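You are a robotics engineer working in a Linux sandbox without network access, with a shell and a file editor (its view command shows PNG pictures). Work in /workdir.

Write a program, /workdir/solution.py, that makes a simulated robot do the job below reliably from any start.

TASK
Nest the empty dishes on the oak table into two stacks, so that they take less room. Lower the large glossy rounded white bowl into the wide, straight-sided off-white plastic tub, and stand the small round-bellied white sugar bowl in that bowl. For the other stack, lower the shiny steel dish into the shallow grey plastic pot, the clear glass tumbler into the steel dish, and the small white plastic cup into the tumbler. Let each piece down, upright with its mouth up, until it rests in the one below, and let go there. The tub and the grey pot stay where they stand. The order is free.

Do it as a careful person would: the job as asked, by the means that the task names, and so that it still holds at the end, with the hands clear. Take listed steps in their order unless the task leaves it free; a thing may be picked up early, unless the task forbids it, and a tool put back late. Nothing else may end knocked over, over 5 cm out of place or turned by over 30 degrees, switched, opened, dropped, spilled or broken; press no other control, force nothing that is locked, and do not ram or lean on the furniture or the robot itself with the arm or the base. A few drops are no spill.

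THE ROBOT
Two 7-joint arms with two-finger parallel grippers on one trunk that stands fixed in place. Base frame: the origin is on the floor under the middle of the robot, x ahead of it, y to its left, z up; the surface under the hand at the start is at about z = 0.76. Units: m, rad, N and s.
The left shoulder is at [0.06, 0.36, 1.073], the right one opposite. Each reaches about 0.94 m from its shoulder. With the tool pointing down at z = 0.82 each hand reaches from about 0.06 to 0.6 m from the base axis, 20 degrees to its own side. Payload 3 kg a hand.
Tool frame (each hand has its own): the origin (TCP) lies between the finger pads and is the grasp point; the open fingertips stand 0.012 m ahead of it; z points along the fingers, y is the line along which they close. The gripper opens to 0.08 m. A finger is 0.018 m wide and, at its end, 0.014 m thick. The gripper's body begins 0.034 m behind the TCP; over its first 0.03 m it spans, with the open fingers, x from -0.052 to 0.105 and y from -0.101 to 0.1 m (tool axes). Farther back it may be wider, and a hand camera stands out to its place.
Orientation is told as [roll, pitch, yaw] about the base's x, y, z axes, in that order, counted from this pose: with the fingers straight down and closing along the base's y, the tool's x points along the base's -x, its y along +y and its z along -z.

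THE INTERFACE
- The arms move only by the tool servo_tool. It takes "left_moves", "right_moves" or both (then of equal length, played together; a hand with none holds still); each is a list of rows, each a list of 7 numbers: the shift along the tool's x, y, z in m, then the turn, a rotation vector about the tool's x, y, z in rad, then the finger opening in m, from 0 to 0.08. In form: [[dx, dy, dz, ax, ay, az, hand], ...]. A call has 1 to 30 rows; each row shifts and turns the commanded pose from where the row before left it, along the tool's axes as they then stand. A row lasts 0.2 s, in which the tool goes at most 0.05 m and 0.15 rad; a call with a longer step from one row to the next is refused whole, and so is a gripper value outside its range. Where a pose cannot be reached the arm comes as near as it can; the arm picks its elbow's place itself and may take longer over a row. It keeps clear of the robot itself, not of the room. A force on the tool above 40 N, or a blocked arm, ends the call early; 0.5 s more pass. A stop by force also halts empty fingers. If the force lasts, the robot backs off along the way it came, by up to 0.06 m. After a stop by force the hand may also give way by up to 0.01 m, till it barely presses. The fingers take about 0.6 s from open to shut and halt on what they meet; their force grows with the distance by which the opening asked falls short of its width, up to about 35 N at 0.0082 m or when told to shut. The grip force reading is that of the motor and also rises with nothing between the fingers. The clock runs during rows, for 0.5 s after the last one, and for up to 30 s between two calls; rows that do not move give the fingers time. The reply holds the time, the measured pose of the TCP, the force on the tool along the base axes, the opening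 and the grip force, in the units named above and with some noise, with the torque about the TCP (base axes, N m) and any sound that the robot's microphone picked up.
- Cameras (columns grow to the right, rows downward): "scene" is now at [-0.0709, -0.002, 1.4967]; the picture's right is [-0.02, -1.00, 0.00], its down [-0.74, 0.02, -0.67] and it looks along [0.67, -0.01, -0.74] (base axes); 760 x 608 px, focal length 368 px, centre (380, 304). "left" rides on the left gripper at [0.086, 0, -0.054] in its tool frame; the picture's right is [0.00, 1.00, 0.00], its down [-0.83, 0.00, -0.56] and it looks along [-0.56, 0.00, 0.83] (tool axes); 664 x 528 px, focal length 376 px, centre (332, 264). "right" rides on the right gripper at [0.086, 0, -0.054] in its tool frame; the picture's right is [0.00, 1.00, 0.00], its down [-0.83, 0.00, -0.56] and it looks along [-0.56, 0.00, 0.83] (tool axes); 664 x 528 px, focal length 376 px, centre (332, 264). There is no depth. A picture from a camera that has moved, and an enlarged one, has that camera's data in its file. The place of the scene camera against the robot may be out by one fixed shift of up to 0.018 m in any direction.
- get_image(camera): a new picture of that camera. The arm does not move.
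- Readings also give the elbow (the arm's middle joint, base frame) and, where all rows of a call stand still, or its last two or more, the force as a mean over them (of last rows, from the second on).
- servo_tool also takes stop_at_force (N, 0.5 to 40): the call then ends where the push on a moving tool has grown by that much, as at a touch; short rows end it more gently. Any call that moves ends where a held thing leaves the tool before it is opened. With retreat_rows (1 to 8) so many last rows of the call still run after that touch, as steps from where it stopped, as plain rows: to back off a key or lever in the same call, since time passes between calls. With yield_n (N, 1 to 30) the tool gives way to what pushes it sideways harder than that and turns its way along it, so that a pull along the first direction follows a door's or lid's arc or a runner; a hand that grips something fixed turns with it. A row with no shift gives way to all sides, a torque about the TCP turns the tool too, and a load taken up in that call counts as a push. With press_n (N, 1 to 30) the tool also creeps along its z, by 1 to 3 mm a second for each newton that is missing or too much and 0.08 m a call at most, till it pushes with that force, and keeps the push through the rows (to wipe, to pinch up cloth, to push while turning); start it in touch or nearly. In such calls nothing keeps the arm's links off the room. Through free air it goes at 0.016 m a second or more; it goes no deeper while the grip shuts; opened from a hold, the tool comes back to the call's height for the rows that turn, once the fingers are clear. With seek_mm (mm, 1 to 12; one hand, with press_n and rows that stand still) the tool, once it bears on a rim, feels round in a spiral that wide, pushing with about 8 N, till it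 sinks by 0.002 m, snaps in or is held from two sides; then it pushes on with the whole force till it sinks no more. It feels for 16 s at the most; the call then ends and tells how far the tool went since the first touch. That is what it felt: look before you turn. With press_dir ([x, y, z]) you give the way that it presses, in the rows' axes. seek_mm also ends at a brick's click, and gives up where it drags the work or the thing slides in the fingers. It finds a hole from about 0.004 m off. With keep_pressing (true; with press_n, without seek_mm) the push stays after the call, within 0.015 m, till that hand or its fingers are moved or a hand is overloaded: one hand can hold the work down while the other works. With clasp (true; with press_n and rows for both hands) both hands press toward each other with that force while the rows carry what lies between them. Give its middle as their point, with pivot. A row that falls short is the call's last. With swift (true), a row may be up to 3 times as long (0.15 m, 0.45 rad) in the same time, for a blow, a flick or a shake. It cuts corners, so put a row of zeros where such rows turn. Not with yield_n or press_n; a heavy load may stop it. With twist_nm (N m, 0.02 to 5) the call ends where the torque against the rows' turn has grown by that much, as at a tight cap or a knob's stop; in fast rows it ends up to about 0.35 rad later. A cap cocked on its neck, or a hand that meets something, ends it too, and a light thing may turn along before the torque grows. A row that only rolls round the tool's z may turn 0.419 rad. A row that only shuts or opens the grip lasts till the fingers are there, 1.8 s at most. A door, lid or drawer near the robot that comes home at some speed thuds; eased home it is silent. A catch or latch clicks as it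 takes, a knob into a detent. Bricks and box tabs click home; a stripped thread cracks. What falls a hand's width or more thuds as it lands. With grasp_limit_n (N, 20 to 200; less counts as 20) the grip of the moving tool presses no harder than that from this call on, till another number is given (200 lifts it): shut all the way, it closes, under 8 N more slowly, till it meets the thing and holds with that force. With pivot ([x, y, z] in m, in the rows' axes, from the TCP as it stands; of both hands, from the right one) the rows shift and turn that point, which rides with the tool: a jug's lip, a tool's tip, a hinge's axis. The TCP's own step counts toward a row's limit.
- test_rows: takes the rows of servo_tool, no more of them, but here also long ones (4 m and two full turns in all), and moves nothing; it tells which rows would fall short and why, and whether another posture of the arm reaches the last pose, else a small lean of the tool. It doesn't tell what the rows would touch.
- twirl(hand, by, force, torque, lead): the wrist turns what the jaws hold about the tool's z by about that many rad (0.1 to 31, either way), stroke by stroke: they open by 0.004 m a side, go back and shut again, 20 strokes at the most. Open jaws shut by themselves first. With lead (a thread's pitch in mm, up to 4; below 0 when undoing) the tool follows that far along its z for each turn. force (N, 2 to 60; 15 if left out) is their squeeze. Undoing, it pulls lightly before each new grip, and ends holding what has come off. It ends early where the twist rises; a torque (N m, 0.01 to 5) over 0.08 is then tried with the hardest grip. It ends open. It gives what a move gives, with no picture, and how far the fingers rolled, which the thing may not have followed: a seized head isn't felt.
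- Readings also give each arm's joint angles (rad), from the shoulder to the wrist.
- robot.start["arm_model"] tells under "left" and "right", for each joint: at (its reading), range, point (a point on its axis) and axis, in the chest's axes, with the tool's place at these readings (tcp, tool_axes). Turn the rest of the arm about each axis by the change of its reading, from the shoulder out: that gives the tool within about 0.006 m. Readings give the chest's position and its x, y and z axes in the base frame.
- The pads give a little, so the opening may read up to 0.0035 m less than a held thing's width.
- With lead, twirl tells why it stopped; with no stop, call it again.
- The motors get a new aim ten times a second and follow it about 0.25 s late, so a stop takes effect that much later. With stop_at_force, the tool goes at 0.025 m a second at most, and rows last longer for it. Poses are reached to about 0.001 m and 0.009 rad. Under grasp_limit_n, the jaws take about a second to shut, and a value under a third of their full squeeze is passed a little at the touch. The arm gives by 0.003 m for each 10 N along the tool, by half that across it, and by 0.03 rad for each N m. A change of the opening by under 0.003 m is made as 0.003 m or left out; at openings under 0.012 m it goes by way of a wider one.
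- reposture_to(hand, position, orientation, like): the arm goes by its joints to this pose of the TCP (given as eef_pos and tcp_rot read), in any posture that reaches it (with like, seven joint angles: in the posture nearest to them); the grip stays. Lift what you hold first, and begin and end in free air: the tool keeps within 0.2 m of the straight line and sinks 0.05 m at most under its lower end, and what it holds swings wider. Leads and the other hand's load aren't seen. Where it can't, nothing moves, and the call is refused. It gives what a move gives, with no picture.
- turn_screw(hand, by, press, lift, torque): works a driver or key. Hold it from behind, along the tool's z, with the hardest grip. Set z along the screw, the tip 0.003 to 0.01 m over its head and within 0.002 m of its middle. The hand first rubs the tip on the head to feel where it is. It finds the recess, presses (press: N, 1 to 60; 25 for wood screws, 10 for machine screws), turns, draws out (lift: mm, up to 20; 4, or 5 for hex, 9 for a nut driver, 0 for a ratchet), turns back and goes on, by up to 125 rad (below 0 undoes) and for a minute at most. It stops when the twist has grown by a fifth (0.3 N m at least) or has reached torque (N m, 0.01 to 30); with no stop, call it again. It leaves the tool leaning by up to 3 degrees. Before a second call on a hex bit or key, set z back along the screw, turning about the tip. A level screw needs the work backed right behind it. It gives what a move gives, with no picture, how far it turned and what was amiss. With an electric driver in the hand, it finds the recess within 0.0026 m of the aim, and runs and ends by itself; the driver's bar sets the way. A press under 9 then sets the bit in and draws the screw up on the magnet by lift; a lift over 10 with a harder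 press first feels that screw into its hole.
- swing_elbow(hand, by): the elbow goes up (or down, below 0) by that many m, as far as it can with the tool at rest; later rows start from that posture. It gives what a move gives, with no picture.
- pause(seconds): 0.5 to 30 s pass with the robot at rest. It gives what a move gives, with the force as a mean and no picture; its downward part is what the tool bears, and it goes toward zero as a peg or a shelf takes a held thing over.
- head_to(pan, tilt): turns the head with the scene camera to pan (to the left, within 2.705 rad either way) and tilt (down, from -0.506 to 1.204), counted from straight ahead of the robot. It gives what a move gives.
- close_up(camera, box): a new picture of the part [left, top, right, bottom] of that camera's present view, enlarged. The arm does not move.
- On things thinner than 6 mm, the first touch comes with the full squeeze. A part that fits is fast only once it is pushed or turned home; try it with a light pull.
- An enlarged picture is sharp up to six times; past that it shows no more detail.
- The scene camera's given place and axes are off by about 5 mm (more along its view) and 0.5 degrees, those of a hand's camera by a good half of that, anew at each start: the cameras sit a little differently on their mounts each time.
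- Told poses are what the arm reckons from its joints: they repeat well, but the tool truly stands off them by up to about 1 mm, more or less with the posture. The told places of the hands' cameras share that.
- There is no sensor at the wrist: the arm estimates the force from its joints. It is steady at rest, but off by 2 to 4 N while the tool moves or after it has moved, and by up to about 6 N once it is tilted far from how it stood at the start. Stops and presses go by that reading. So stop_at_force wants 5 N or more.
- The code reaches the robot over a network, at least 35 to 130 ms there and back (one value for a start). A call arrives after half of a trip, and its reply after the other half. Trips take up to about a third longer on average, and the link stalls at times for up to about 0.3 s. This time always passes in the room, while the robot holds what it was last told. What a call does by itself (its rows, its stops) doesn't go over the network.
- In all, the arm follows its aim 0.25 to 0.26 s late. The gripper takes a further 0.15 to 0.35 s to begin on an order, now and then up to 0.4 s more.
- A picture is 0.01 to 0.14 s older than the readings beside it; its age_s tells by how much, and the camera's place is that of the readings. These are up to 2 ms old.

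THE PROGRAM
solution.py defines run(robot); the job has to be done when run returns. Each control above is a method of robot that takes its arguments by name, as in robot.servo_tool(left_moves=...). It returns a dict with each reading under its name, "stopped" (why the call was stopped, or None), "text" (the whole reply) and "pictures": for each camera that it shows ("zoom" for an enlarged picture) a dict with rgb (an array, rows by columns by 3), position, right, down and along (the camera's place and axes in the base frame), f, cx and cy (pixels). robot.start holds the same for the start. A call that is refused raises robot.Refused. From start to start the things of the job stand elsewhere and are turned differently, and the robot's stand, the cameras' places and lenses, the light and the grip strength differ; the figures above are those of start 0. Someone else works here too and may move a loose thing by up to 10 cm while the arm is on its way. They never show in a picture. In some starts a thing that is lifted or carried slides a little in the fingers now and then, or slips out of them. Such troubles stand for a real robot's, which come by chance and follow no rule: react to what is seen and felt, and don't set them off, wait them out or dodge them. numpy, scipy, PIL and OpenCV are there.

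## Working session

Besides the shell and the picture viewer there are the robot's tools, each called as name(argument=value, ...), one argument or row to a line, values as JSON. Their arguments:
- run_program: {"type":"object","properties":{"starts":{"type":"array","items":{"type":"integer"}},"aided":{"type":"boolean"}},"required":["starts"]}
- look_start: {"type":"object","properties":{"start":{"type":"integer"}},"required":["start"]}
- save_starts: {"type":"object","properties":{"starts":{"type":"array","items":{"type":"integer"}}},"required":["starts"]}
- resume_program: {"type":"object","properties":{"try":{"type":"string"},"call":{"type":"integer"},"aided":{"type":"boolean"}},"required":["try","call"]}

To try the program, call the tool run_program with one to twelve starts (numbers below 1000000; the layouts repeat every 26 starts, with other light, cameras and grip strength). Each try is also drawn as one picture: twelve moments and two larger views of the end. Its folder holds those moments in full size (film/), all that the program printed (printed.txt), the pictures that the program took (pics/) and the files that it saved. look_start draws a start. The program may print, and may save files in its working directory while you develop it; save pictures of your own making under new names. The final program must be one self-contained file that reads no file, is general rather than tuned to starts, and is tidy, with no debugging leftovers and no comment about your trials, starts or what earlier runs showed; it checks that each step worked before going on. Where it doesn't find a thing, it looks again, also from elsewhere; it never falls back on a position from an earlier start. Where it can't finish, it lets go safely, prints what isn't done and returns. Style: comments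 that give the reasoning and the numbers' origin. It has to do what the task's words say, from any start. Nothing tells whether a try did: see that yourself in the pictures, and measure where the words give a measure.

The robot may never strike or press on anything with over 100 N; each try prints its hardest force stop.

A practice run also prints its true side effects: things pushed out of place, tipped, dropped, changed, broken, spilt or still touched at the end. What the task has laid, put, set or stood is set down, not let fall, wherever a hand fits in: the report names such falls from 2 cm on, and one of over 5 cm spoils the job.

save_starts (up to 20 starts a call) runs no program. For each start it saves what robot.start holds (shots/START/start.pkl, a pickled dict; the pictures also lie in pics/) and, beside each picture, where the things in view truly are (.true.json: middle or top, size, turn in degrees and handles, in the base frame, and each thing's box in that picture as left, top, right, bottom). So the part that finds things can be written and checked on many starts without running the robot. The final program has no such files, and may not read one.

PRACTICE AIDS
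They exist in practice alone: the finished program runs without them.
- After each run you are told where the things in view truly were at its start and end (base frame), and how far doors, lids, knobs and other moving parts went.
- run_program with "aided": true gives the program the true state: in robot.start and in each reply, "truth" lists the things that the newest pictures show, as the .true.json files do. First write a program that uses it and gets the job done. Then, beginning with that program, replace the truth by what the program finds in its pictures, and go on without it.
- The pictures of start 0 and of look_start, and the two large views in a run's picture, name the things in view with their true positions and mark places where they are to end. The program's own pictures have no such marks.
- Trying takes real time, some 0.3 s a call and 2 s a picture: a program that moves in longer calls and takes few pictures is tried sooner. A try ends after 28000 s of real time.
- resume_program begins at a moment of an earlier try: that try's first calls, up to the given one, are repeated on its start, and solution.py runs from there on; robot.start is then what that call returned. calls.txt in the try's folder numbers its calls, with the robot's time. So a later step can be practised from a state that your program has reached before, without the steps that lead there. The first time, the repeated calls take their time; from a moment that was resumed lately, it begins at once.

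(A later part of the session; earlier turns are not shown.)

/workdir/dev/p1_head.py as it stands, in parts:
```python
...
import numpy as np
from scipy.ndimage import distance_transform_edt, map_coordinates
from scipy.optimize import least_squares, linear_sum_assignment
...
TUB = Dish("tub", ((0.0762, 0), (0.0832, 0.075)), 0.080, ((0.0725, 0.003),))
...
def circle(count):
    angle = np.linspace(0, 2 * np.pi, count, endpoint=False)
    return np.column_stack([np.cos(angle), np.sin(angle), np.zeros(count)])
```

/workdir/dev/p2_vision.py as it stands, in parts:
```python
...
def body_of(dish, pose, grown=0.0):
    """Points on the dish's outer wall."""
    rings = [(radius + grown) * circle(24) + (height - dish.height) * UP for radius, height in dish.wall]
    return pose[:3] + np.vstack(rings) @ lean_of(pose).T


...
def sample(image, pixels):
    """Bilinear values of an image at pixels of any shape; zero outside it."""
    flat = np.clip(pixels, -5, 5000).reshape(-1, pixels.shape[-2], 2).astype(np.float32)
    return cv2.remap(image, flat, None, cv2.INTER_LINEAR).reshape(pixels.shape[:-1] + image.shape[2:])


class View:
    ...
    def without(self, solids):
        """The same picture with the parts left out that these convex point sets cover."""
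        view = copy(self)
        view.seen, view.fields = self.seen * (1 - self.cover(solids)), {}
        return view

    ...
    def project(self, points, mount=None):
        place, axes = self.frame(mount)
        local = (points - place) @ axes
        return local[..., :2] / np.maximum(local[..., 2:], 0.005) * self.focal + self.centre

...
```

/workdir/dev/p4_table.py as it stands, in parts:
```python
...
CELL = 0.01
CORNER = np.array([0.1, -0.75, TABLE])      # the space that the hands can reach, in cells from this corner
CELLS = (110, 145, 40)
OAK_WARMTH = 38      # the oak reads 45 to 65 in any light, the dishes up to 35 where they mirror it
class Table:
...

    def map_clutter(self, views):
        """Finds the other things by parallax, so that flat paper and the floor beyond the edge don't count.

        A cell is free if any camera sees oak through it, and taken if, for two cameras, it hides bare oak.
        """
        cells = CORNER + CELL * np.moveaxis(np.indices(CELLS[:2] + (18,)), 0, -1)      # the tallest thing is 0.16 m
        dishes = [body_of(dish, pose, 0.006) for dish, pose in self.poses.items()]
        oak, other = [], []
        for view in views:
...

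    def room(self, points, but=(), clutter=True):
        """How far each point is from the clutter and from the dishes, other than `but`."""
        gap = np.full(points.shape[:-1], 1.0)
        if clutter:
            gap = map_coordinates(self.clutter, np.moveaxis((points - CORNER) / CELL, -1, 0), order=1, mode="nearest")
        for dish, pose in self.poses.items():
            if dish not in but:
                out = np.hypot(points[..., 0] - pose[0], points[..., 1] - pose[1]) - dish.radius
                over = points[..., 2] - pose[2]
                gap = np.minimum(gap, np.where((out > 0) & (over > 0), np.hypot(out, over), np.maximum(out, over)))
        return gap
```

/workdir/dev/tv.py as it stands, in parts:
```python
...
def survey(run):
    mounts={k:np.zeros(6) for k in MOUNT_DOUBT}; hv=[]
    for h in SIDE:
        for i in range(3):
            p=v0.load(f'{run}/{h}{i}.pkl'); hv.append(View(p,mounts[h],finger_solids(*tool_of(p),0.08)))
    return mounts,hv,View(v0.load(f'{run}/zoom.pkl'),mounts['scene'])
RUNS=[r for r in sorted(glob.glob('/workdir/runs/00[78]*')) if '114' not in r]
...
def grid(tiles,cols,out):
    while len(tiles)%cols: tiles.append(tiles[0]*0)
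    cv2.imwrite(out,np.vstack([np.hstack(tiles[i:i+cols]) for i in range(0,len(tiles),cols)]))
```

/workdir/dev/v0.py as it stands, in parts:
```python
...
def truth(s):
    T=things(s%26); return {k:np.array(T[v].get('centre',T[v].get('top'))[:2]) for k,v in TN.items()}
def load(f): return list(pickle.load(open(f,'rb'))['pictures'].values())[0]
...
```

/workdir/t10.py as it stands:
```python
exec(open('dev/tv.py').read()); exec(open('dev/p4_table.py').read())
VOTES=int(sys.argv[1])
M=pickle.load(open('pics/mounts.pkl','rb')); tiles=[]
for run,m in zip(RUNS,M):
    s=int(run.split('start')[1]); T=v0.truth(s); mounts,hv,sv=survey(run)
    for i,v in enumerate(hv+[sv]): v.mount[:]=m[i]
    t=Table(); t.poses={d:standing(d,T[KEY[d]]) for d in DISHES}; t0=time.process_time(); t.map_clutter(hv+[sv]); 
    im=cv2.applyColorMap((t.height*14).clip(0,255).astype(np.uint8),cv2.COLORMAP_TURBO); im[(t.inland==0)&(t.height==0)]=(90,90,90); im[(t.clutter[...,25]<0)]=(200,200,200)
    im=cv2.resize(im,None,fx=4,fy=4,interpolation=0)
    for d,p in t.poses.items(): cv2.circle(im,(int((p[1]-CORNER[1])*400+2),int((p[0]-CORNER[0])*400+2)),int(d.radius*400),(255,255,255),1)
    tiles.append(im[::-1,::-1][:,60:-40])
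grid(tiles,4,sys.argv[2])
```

View /workdir/pics/a.png

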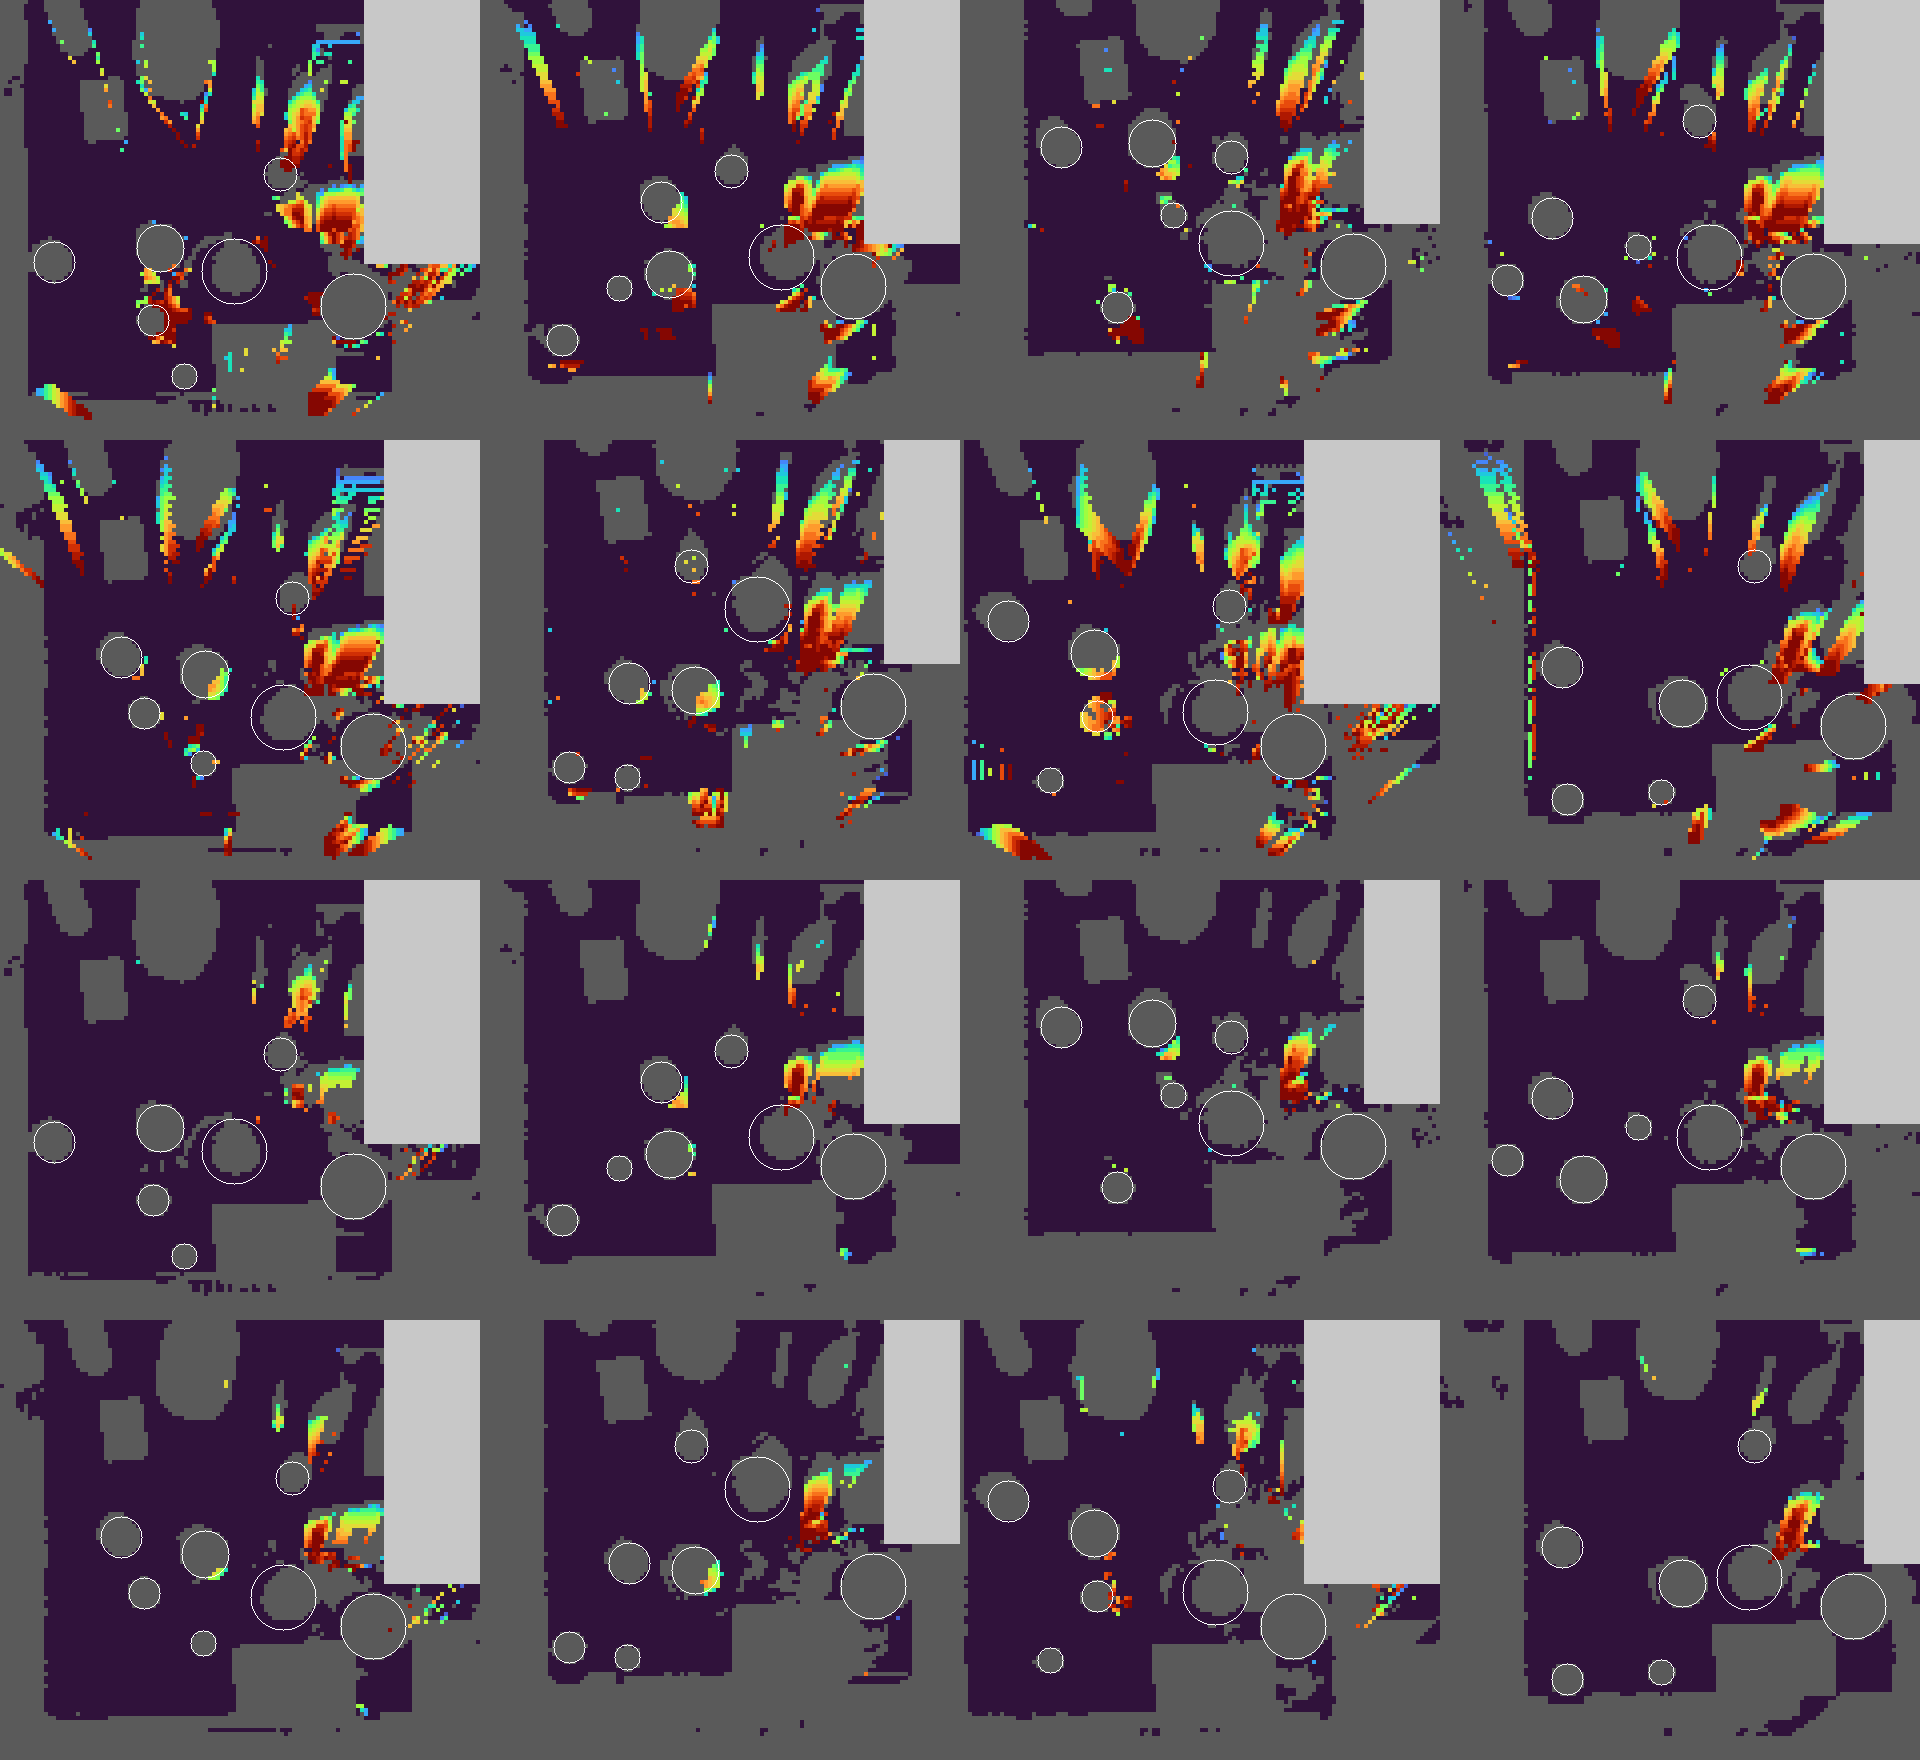

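```bash
cd /workdir; cat > t11.py <<'E'
exec(open('dev/tv.py').read()); exec(open('dev/p4_table.py').read())
M=pickle.load(open('pics/mounts.pkl','rb')); tiles=[]
for run,m in zip(RUNS,M):
    s=int(run.split('start')[1]); T=v0.truth(s); mounts,hv,sv=survey(run)
    for i,v in enumerate(hv+[sv]): v.mount[:]=m[i]
    cells=CORNER+CELL/2*np.moveaxis(np.indices((220,290,1)),0,-1)[:,:,0]
    L=[]
    for v in hv+[sv]:
        px=v.project(cells); t=sample(v.tones,px); seen=sample(v.seen,px)>.9; oak=seen&(t[...,1]>38)
        L.append(np.where(seen,t[...,0]-np.median(t[oak,0]),np.nan))
    for a in (L[-1],np.nanmin(L,0)):
        im=cv2.applyColorMap(np.nan_to_num(a*5).clip(0,255).astype(np.uint8),cv2.COLORMAP_TURBO)
        tiles.append(cv2.resize(im,None,fx=2,fy=2,interpolation=0)[::-1,::-1][:,60:-40])
grid(tiles,4,'pics/a.png')
E
python t11.py 2>/dev/null
```

```text
(no output)
```

View /workdir/pics/a.png

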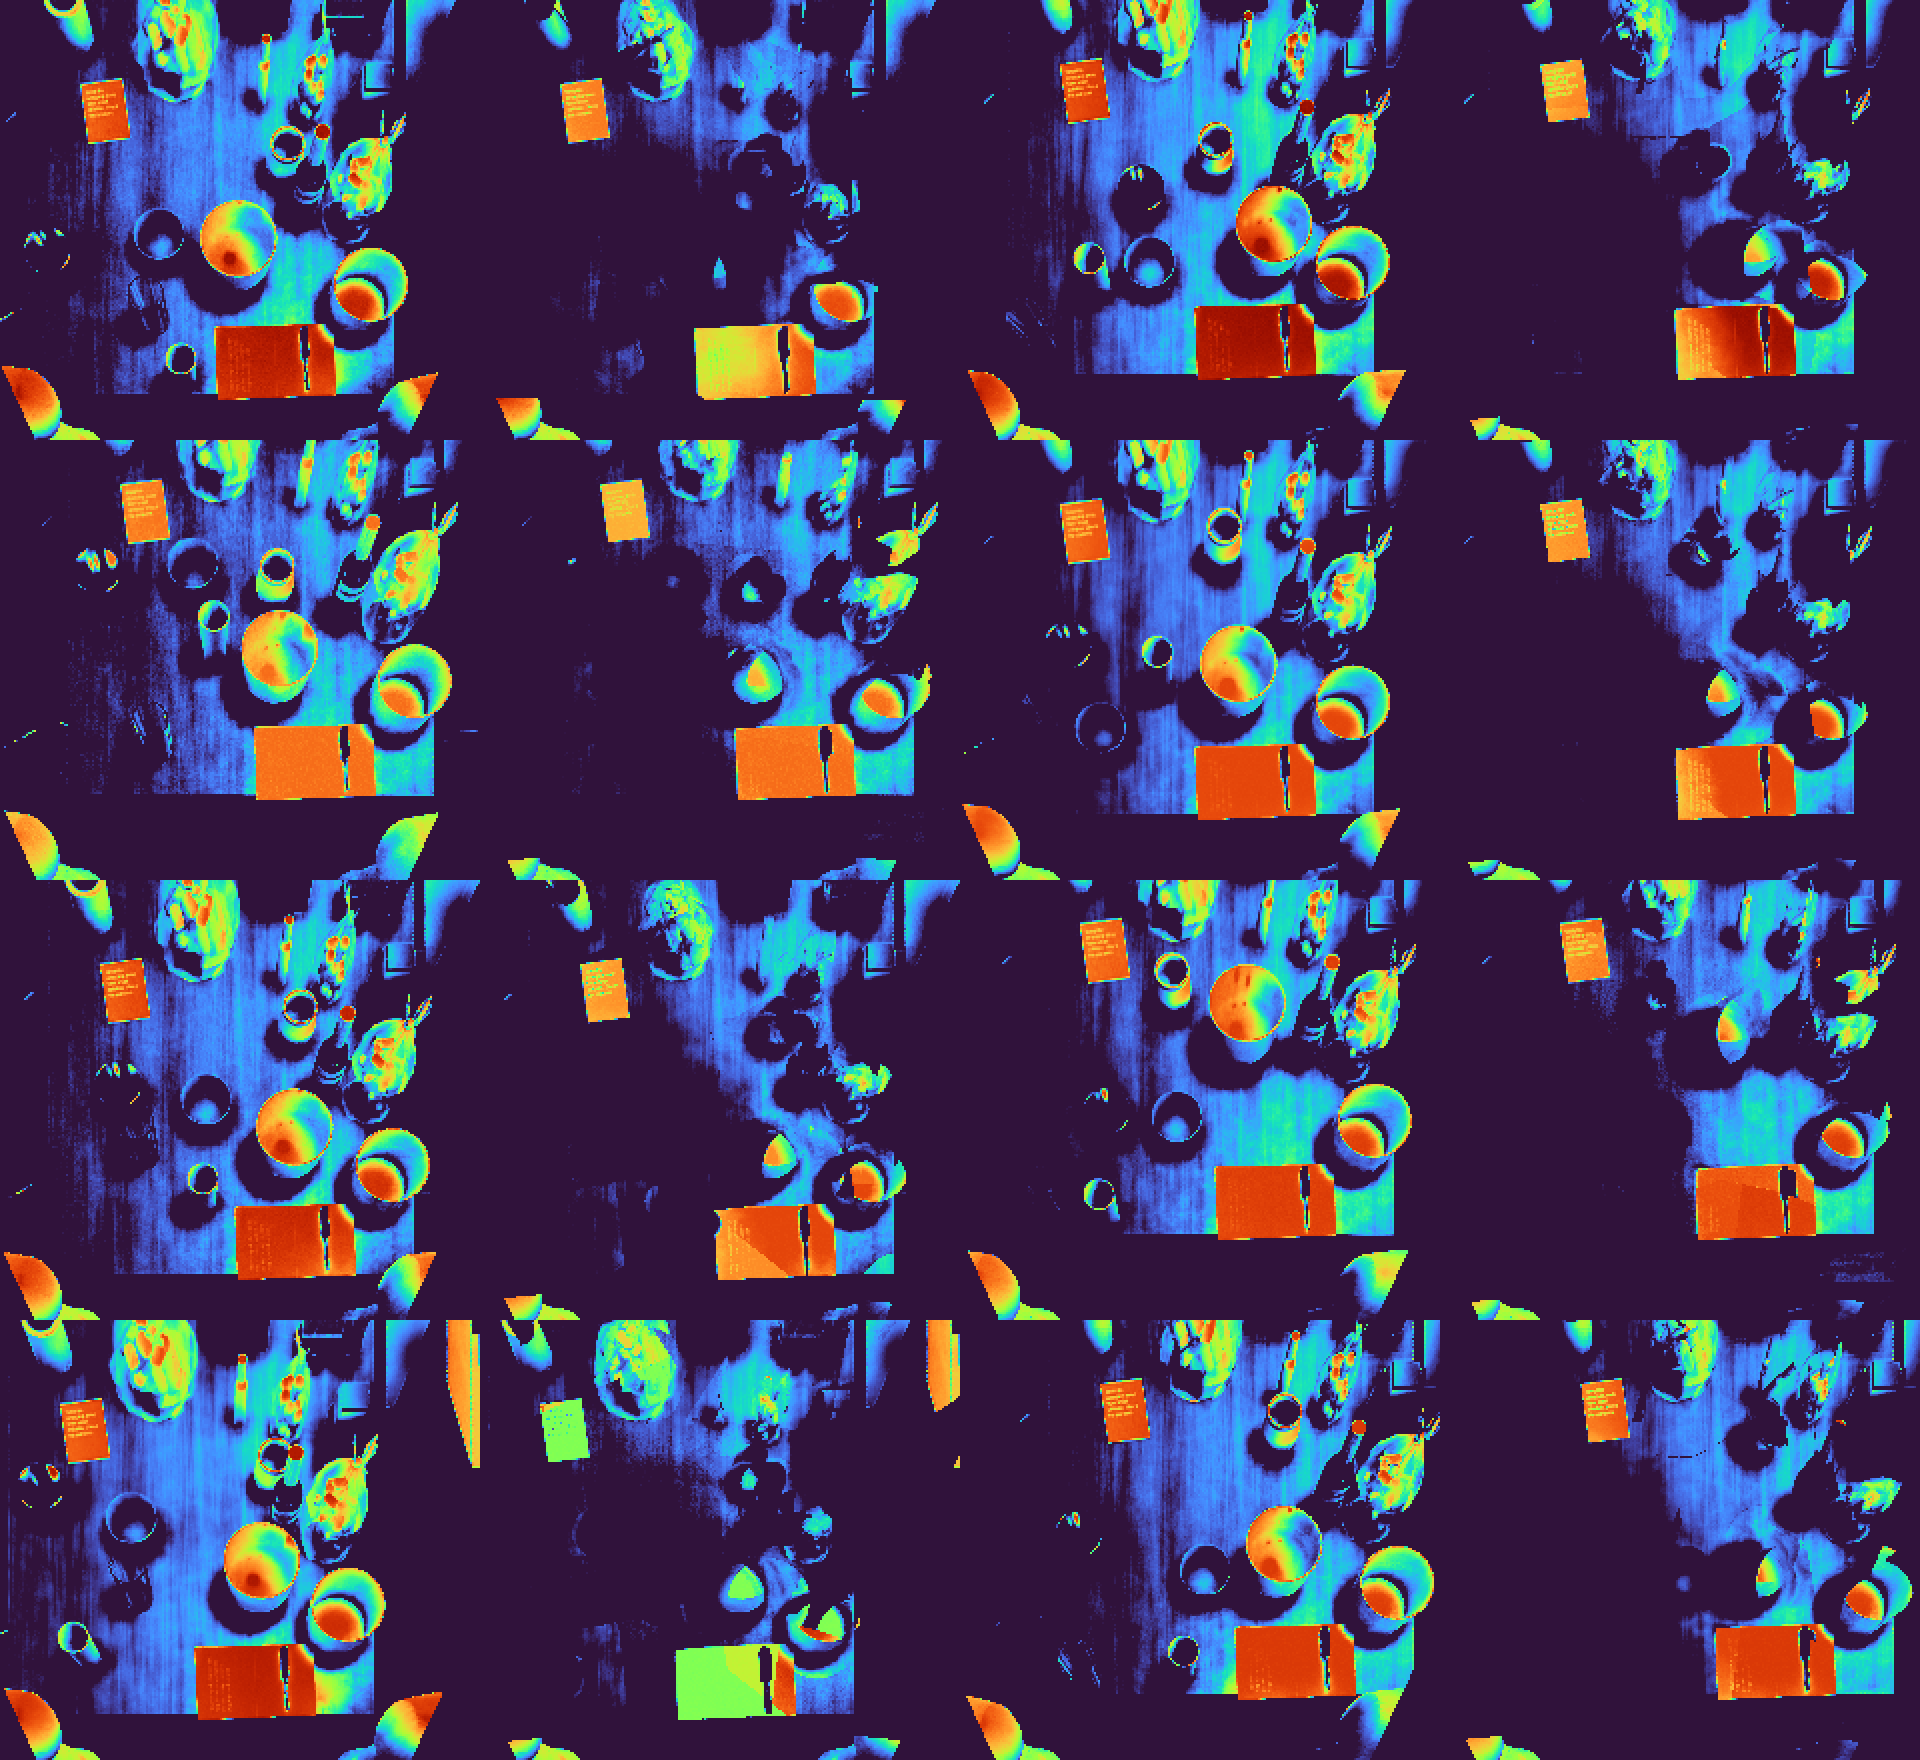

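```bash
cd /workdir; python - <<'E'
p=open('dev/p4_table.py').read()
a=p.index('    def map_clutter'); b=p.index('    def room')
p=p[:a]+'''    def map_clutter(self, scene, views):
        """Whatever isn't oak, paper or a dish is a thing; it reaches up to where some camera sees oak past it."""
        cells = CORNER + CELL * np.moveaxis(np.indices(CELLS[:2] + (18,)), 0, -1)      # the tallest thing is 0.16 m
        dishes = [body_of(dish, pose, 0.006) for dish, pose in self.poses.items()]
        oak = other = 0
        for view in views + [scene]:
            pixels = view.project(cells)
            seen = sample(view.without(dishes).seen, pixels) > 0.9
            light, warmth = np.moveaxis(sample(cv2.GaussianBlur(view.tones, (0, 0), 1), pixels), -1, 0)
            oak, other = oak + (seen & (warmth > OAK_WARMTH)), other + (seen & (warmth <= OAK_WARMTH))
        bare = ((oak > 0) & (oak >= other))[..., 0]
        # The scene camera, which has no glare, shows the sheets of paper as the only wide areas of the brightest white.
        light = light[..., 0] * seen[..., 0]
        white = light > 0.3 * np.median(light[bare & seen[..., 0]]) + 0.7 * np.percentile(light, 98.5)
        paper = binary_dilation(binary_opening(white, np.ones((4, 4))), np.ones((7, 7)))
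        # The tub stands at the table's right edge. The open carton beyond it has the oak's colour and so can't be
        # carved out; its flap comes to 0.12 m behind the tub's middle and rises to 1.07 m.
        solid = np.zeros(CELLS, bool)
        if TUB in self.poses:
            x, y, z = np.round((np.r_[self.poses[TUB][:2] + [0.11, -0.02], 1.08] - CORNER) / CELL).astype(int)
            solid[x:, :y, :z] = True
            bare[:, :y - 3] = False
        corners = np.argwhere(binary_opening(bare, np.ones((5, 5))))[:, ::-1]
        top = cv2.fillConvexPoly(np.zeros(CELLS[:2], np.uint8), cv2.convexHull(corners), 1)
        self.inland = CELL * distance_transform_edt(top)
        things = binary_opening((other > 0)[..., 0] & (oak == 0)[..., 0] & ~paper & (self.inland > CELL), np.ones((2, 2)))
        solid[..., :18] |= np.logical_and.accumulate((oak == 0) & things[..., None], axis=2)
        self.height = solid.sum(2)
        self.clutter = CELL * (distance_transform_edt(~solid) - 0.5)

'''+p[b:]
open('dev/p4_table.py','w').write(p)
p=open('t10.py').read()
p=p.replace("t.map_clutter(hv+[sv])","t.map_clutter(sv,hv)")
p=p.replace("    tiles.append","    for o,r in (((.232,.139),.034),((.215,.026),.07)):\n        q=T['tub']+o; cv2.circle(im,(int((q[1]-CORNER[1])*400+2),int((q[0]-CORNER[0])*400+2)),int(r*400),(255,0,255),1)\n    tiles.append")
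open('t10.py','w').write(p)
E
sed -i 's/^from scipy.ndimage import distance_transform_edt/from scipy.ndimage import binary_dilation, binary_opening, distance_transform_edt/' dev/p1_head.py
python t10.py 1 pics/a.png
```

```text
(no output)
```

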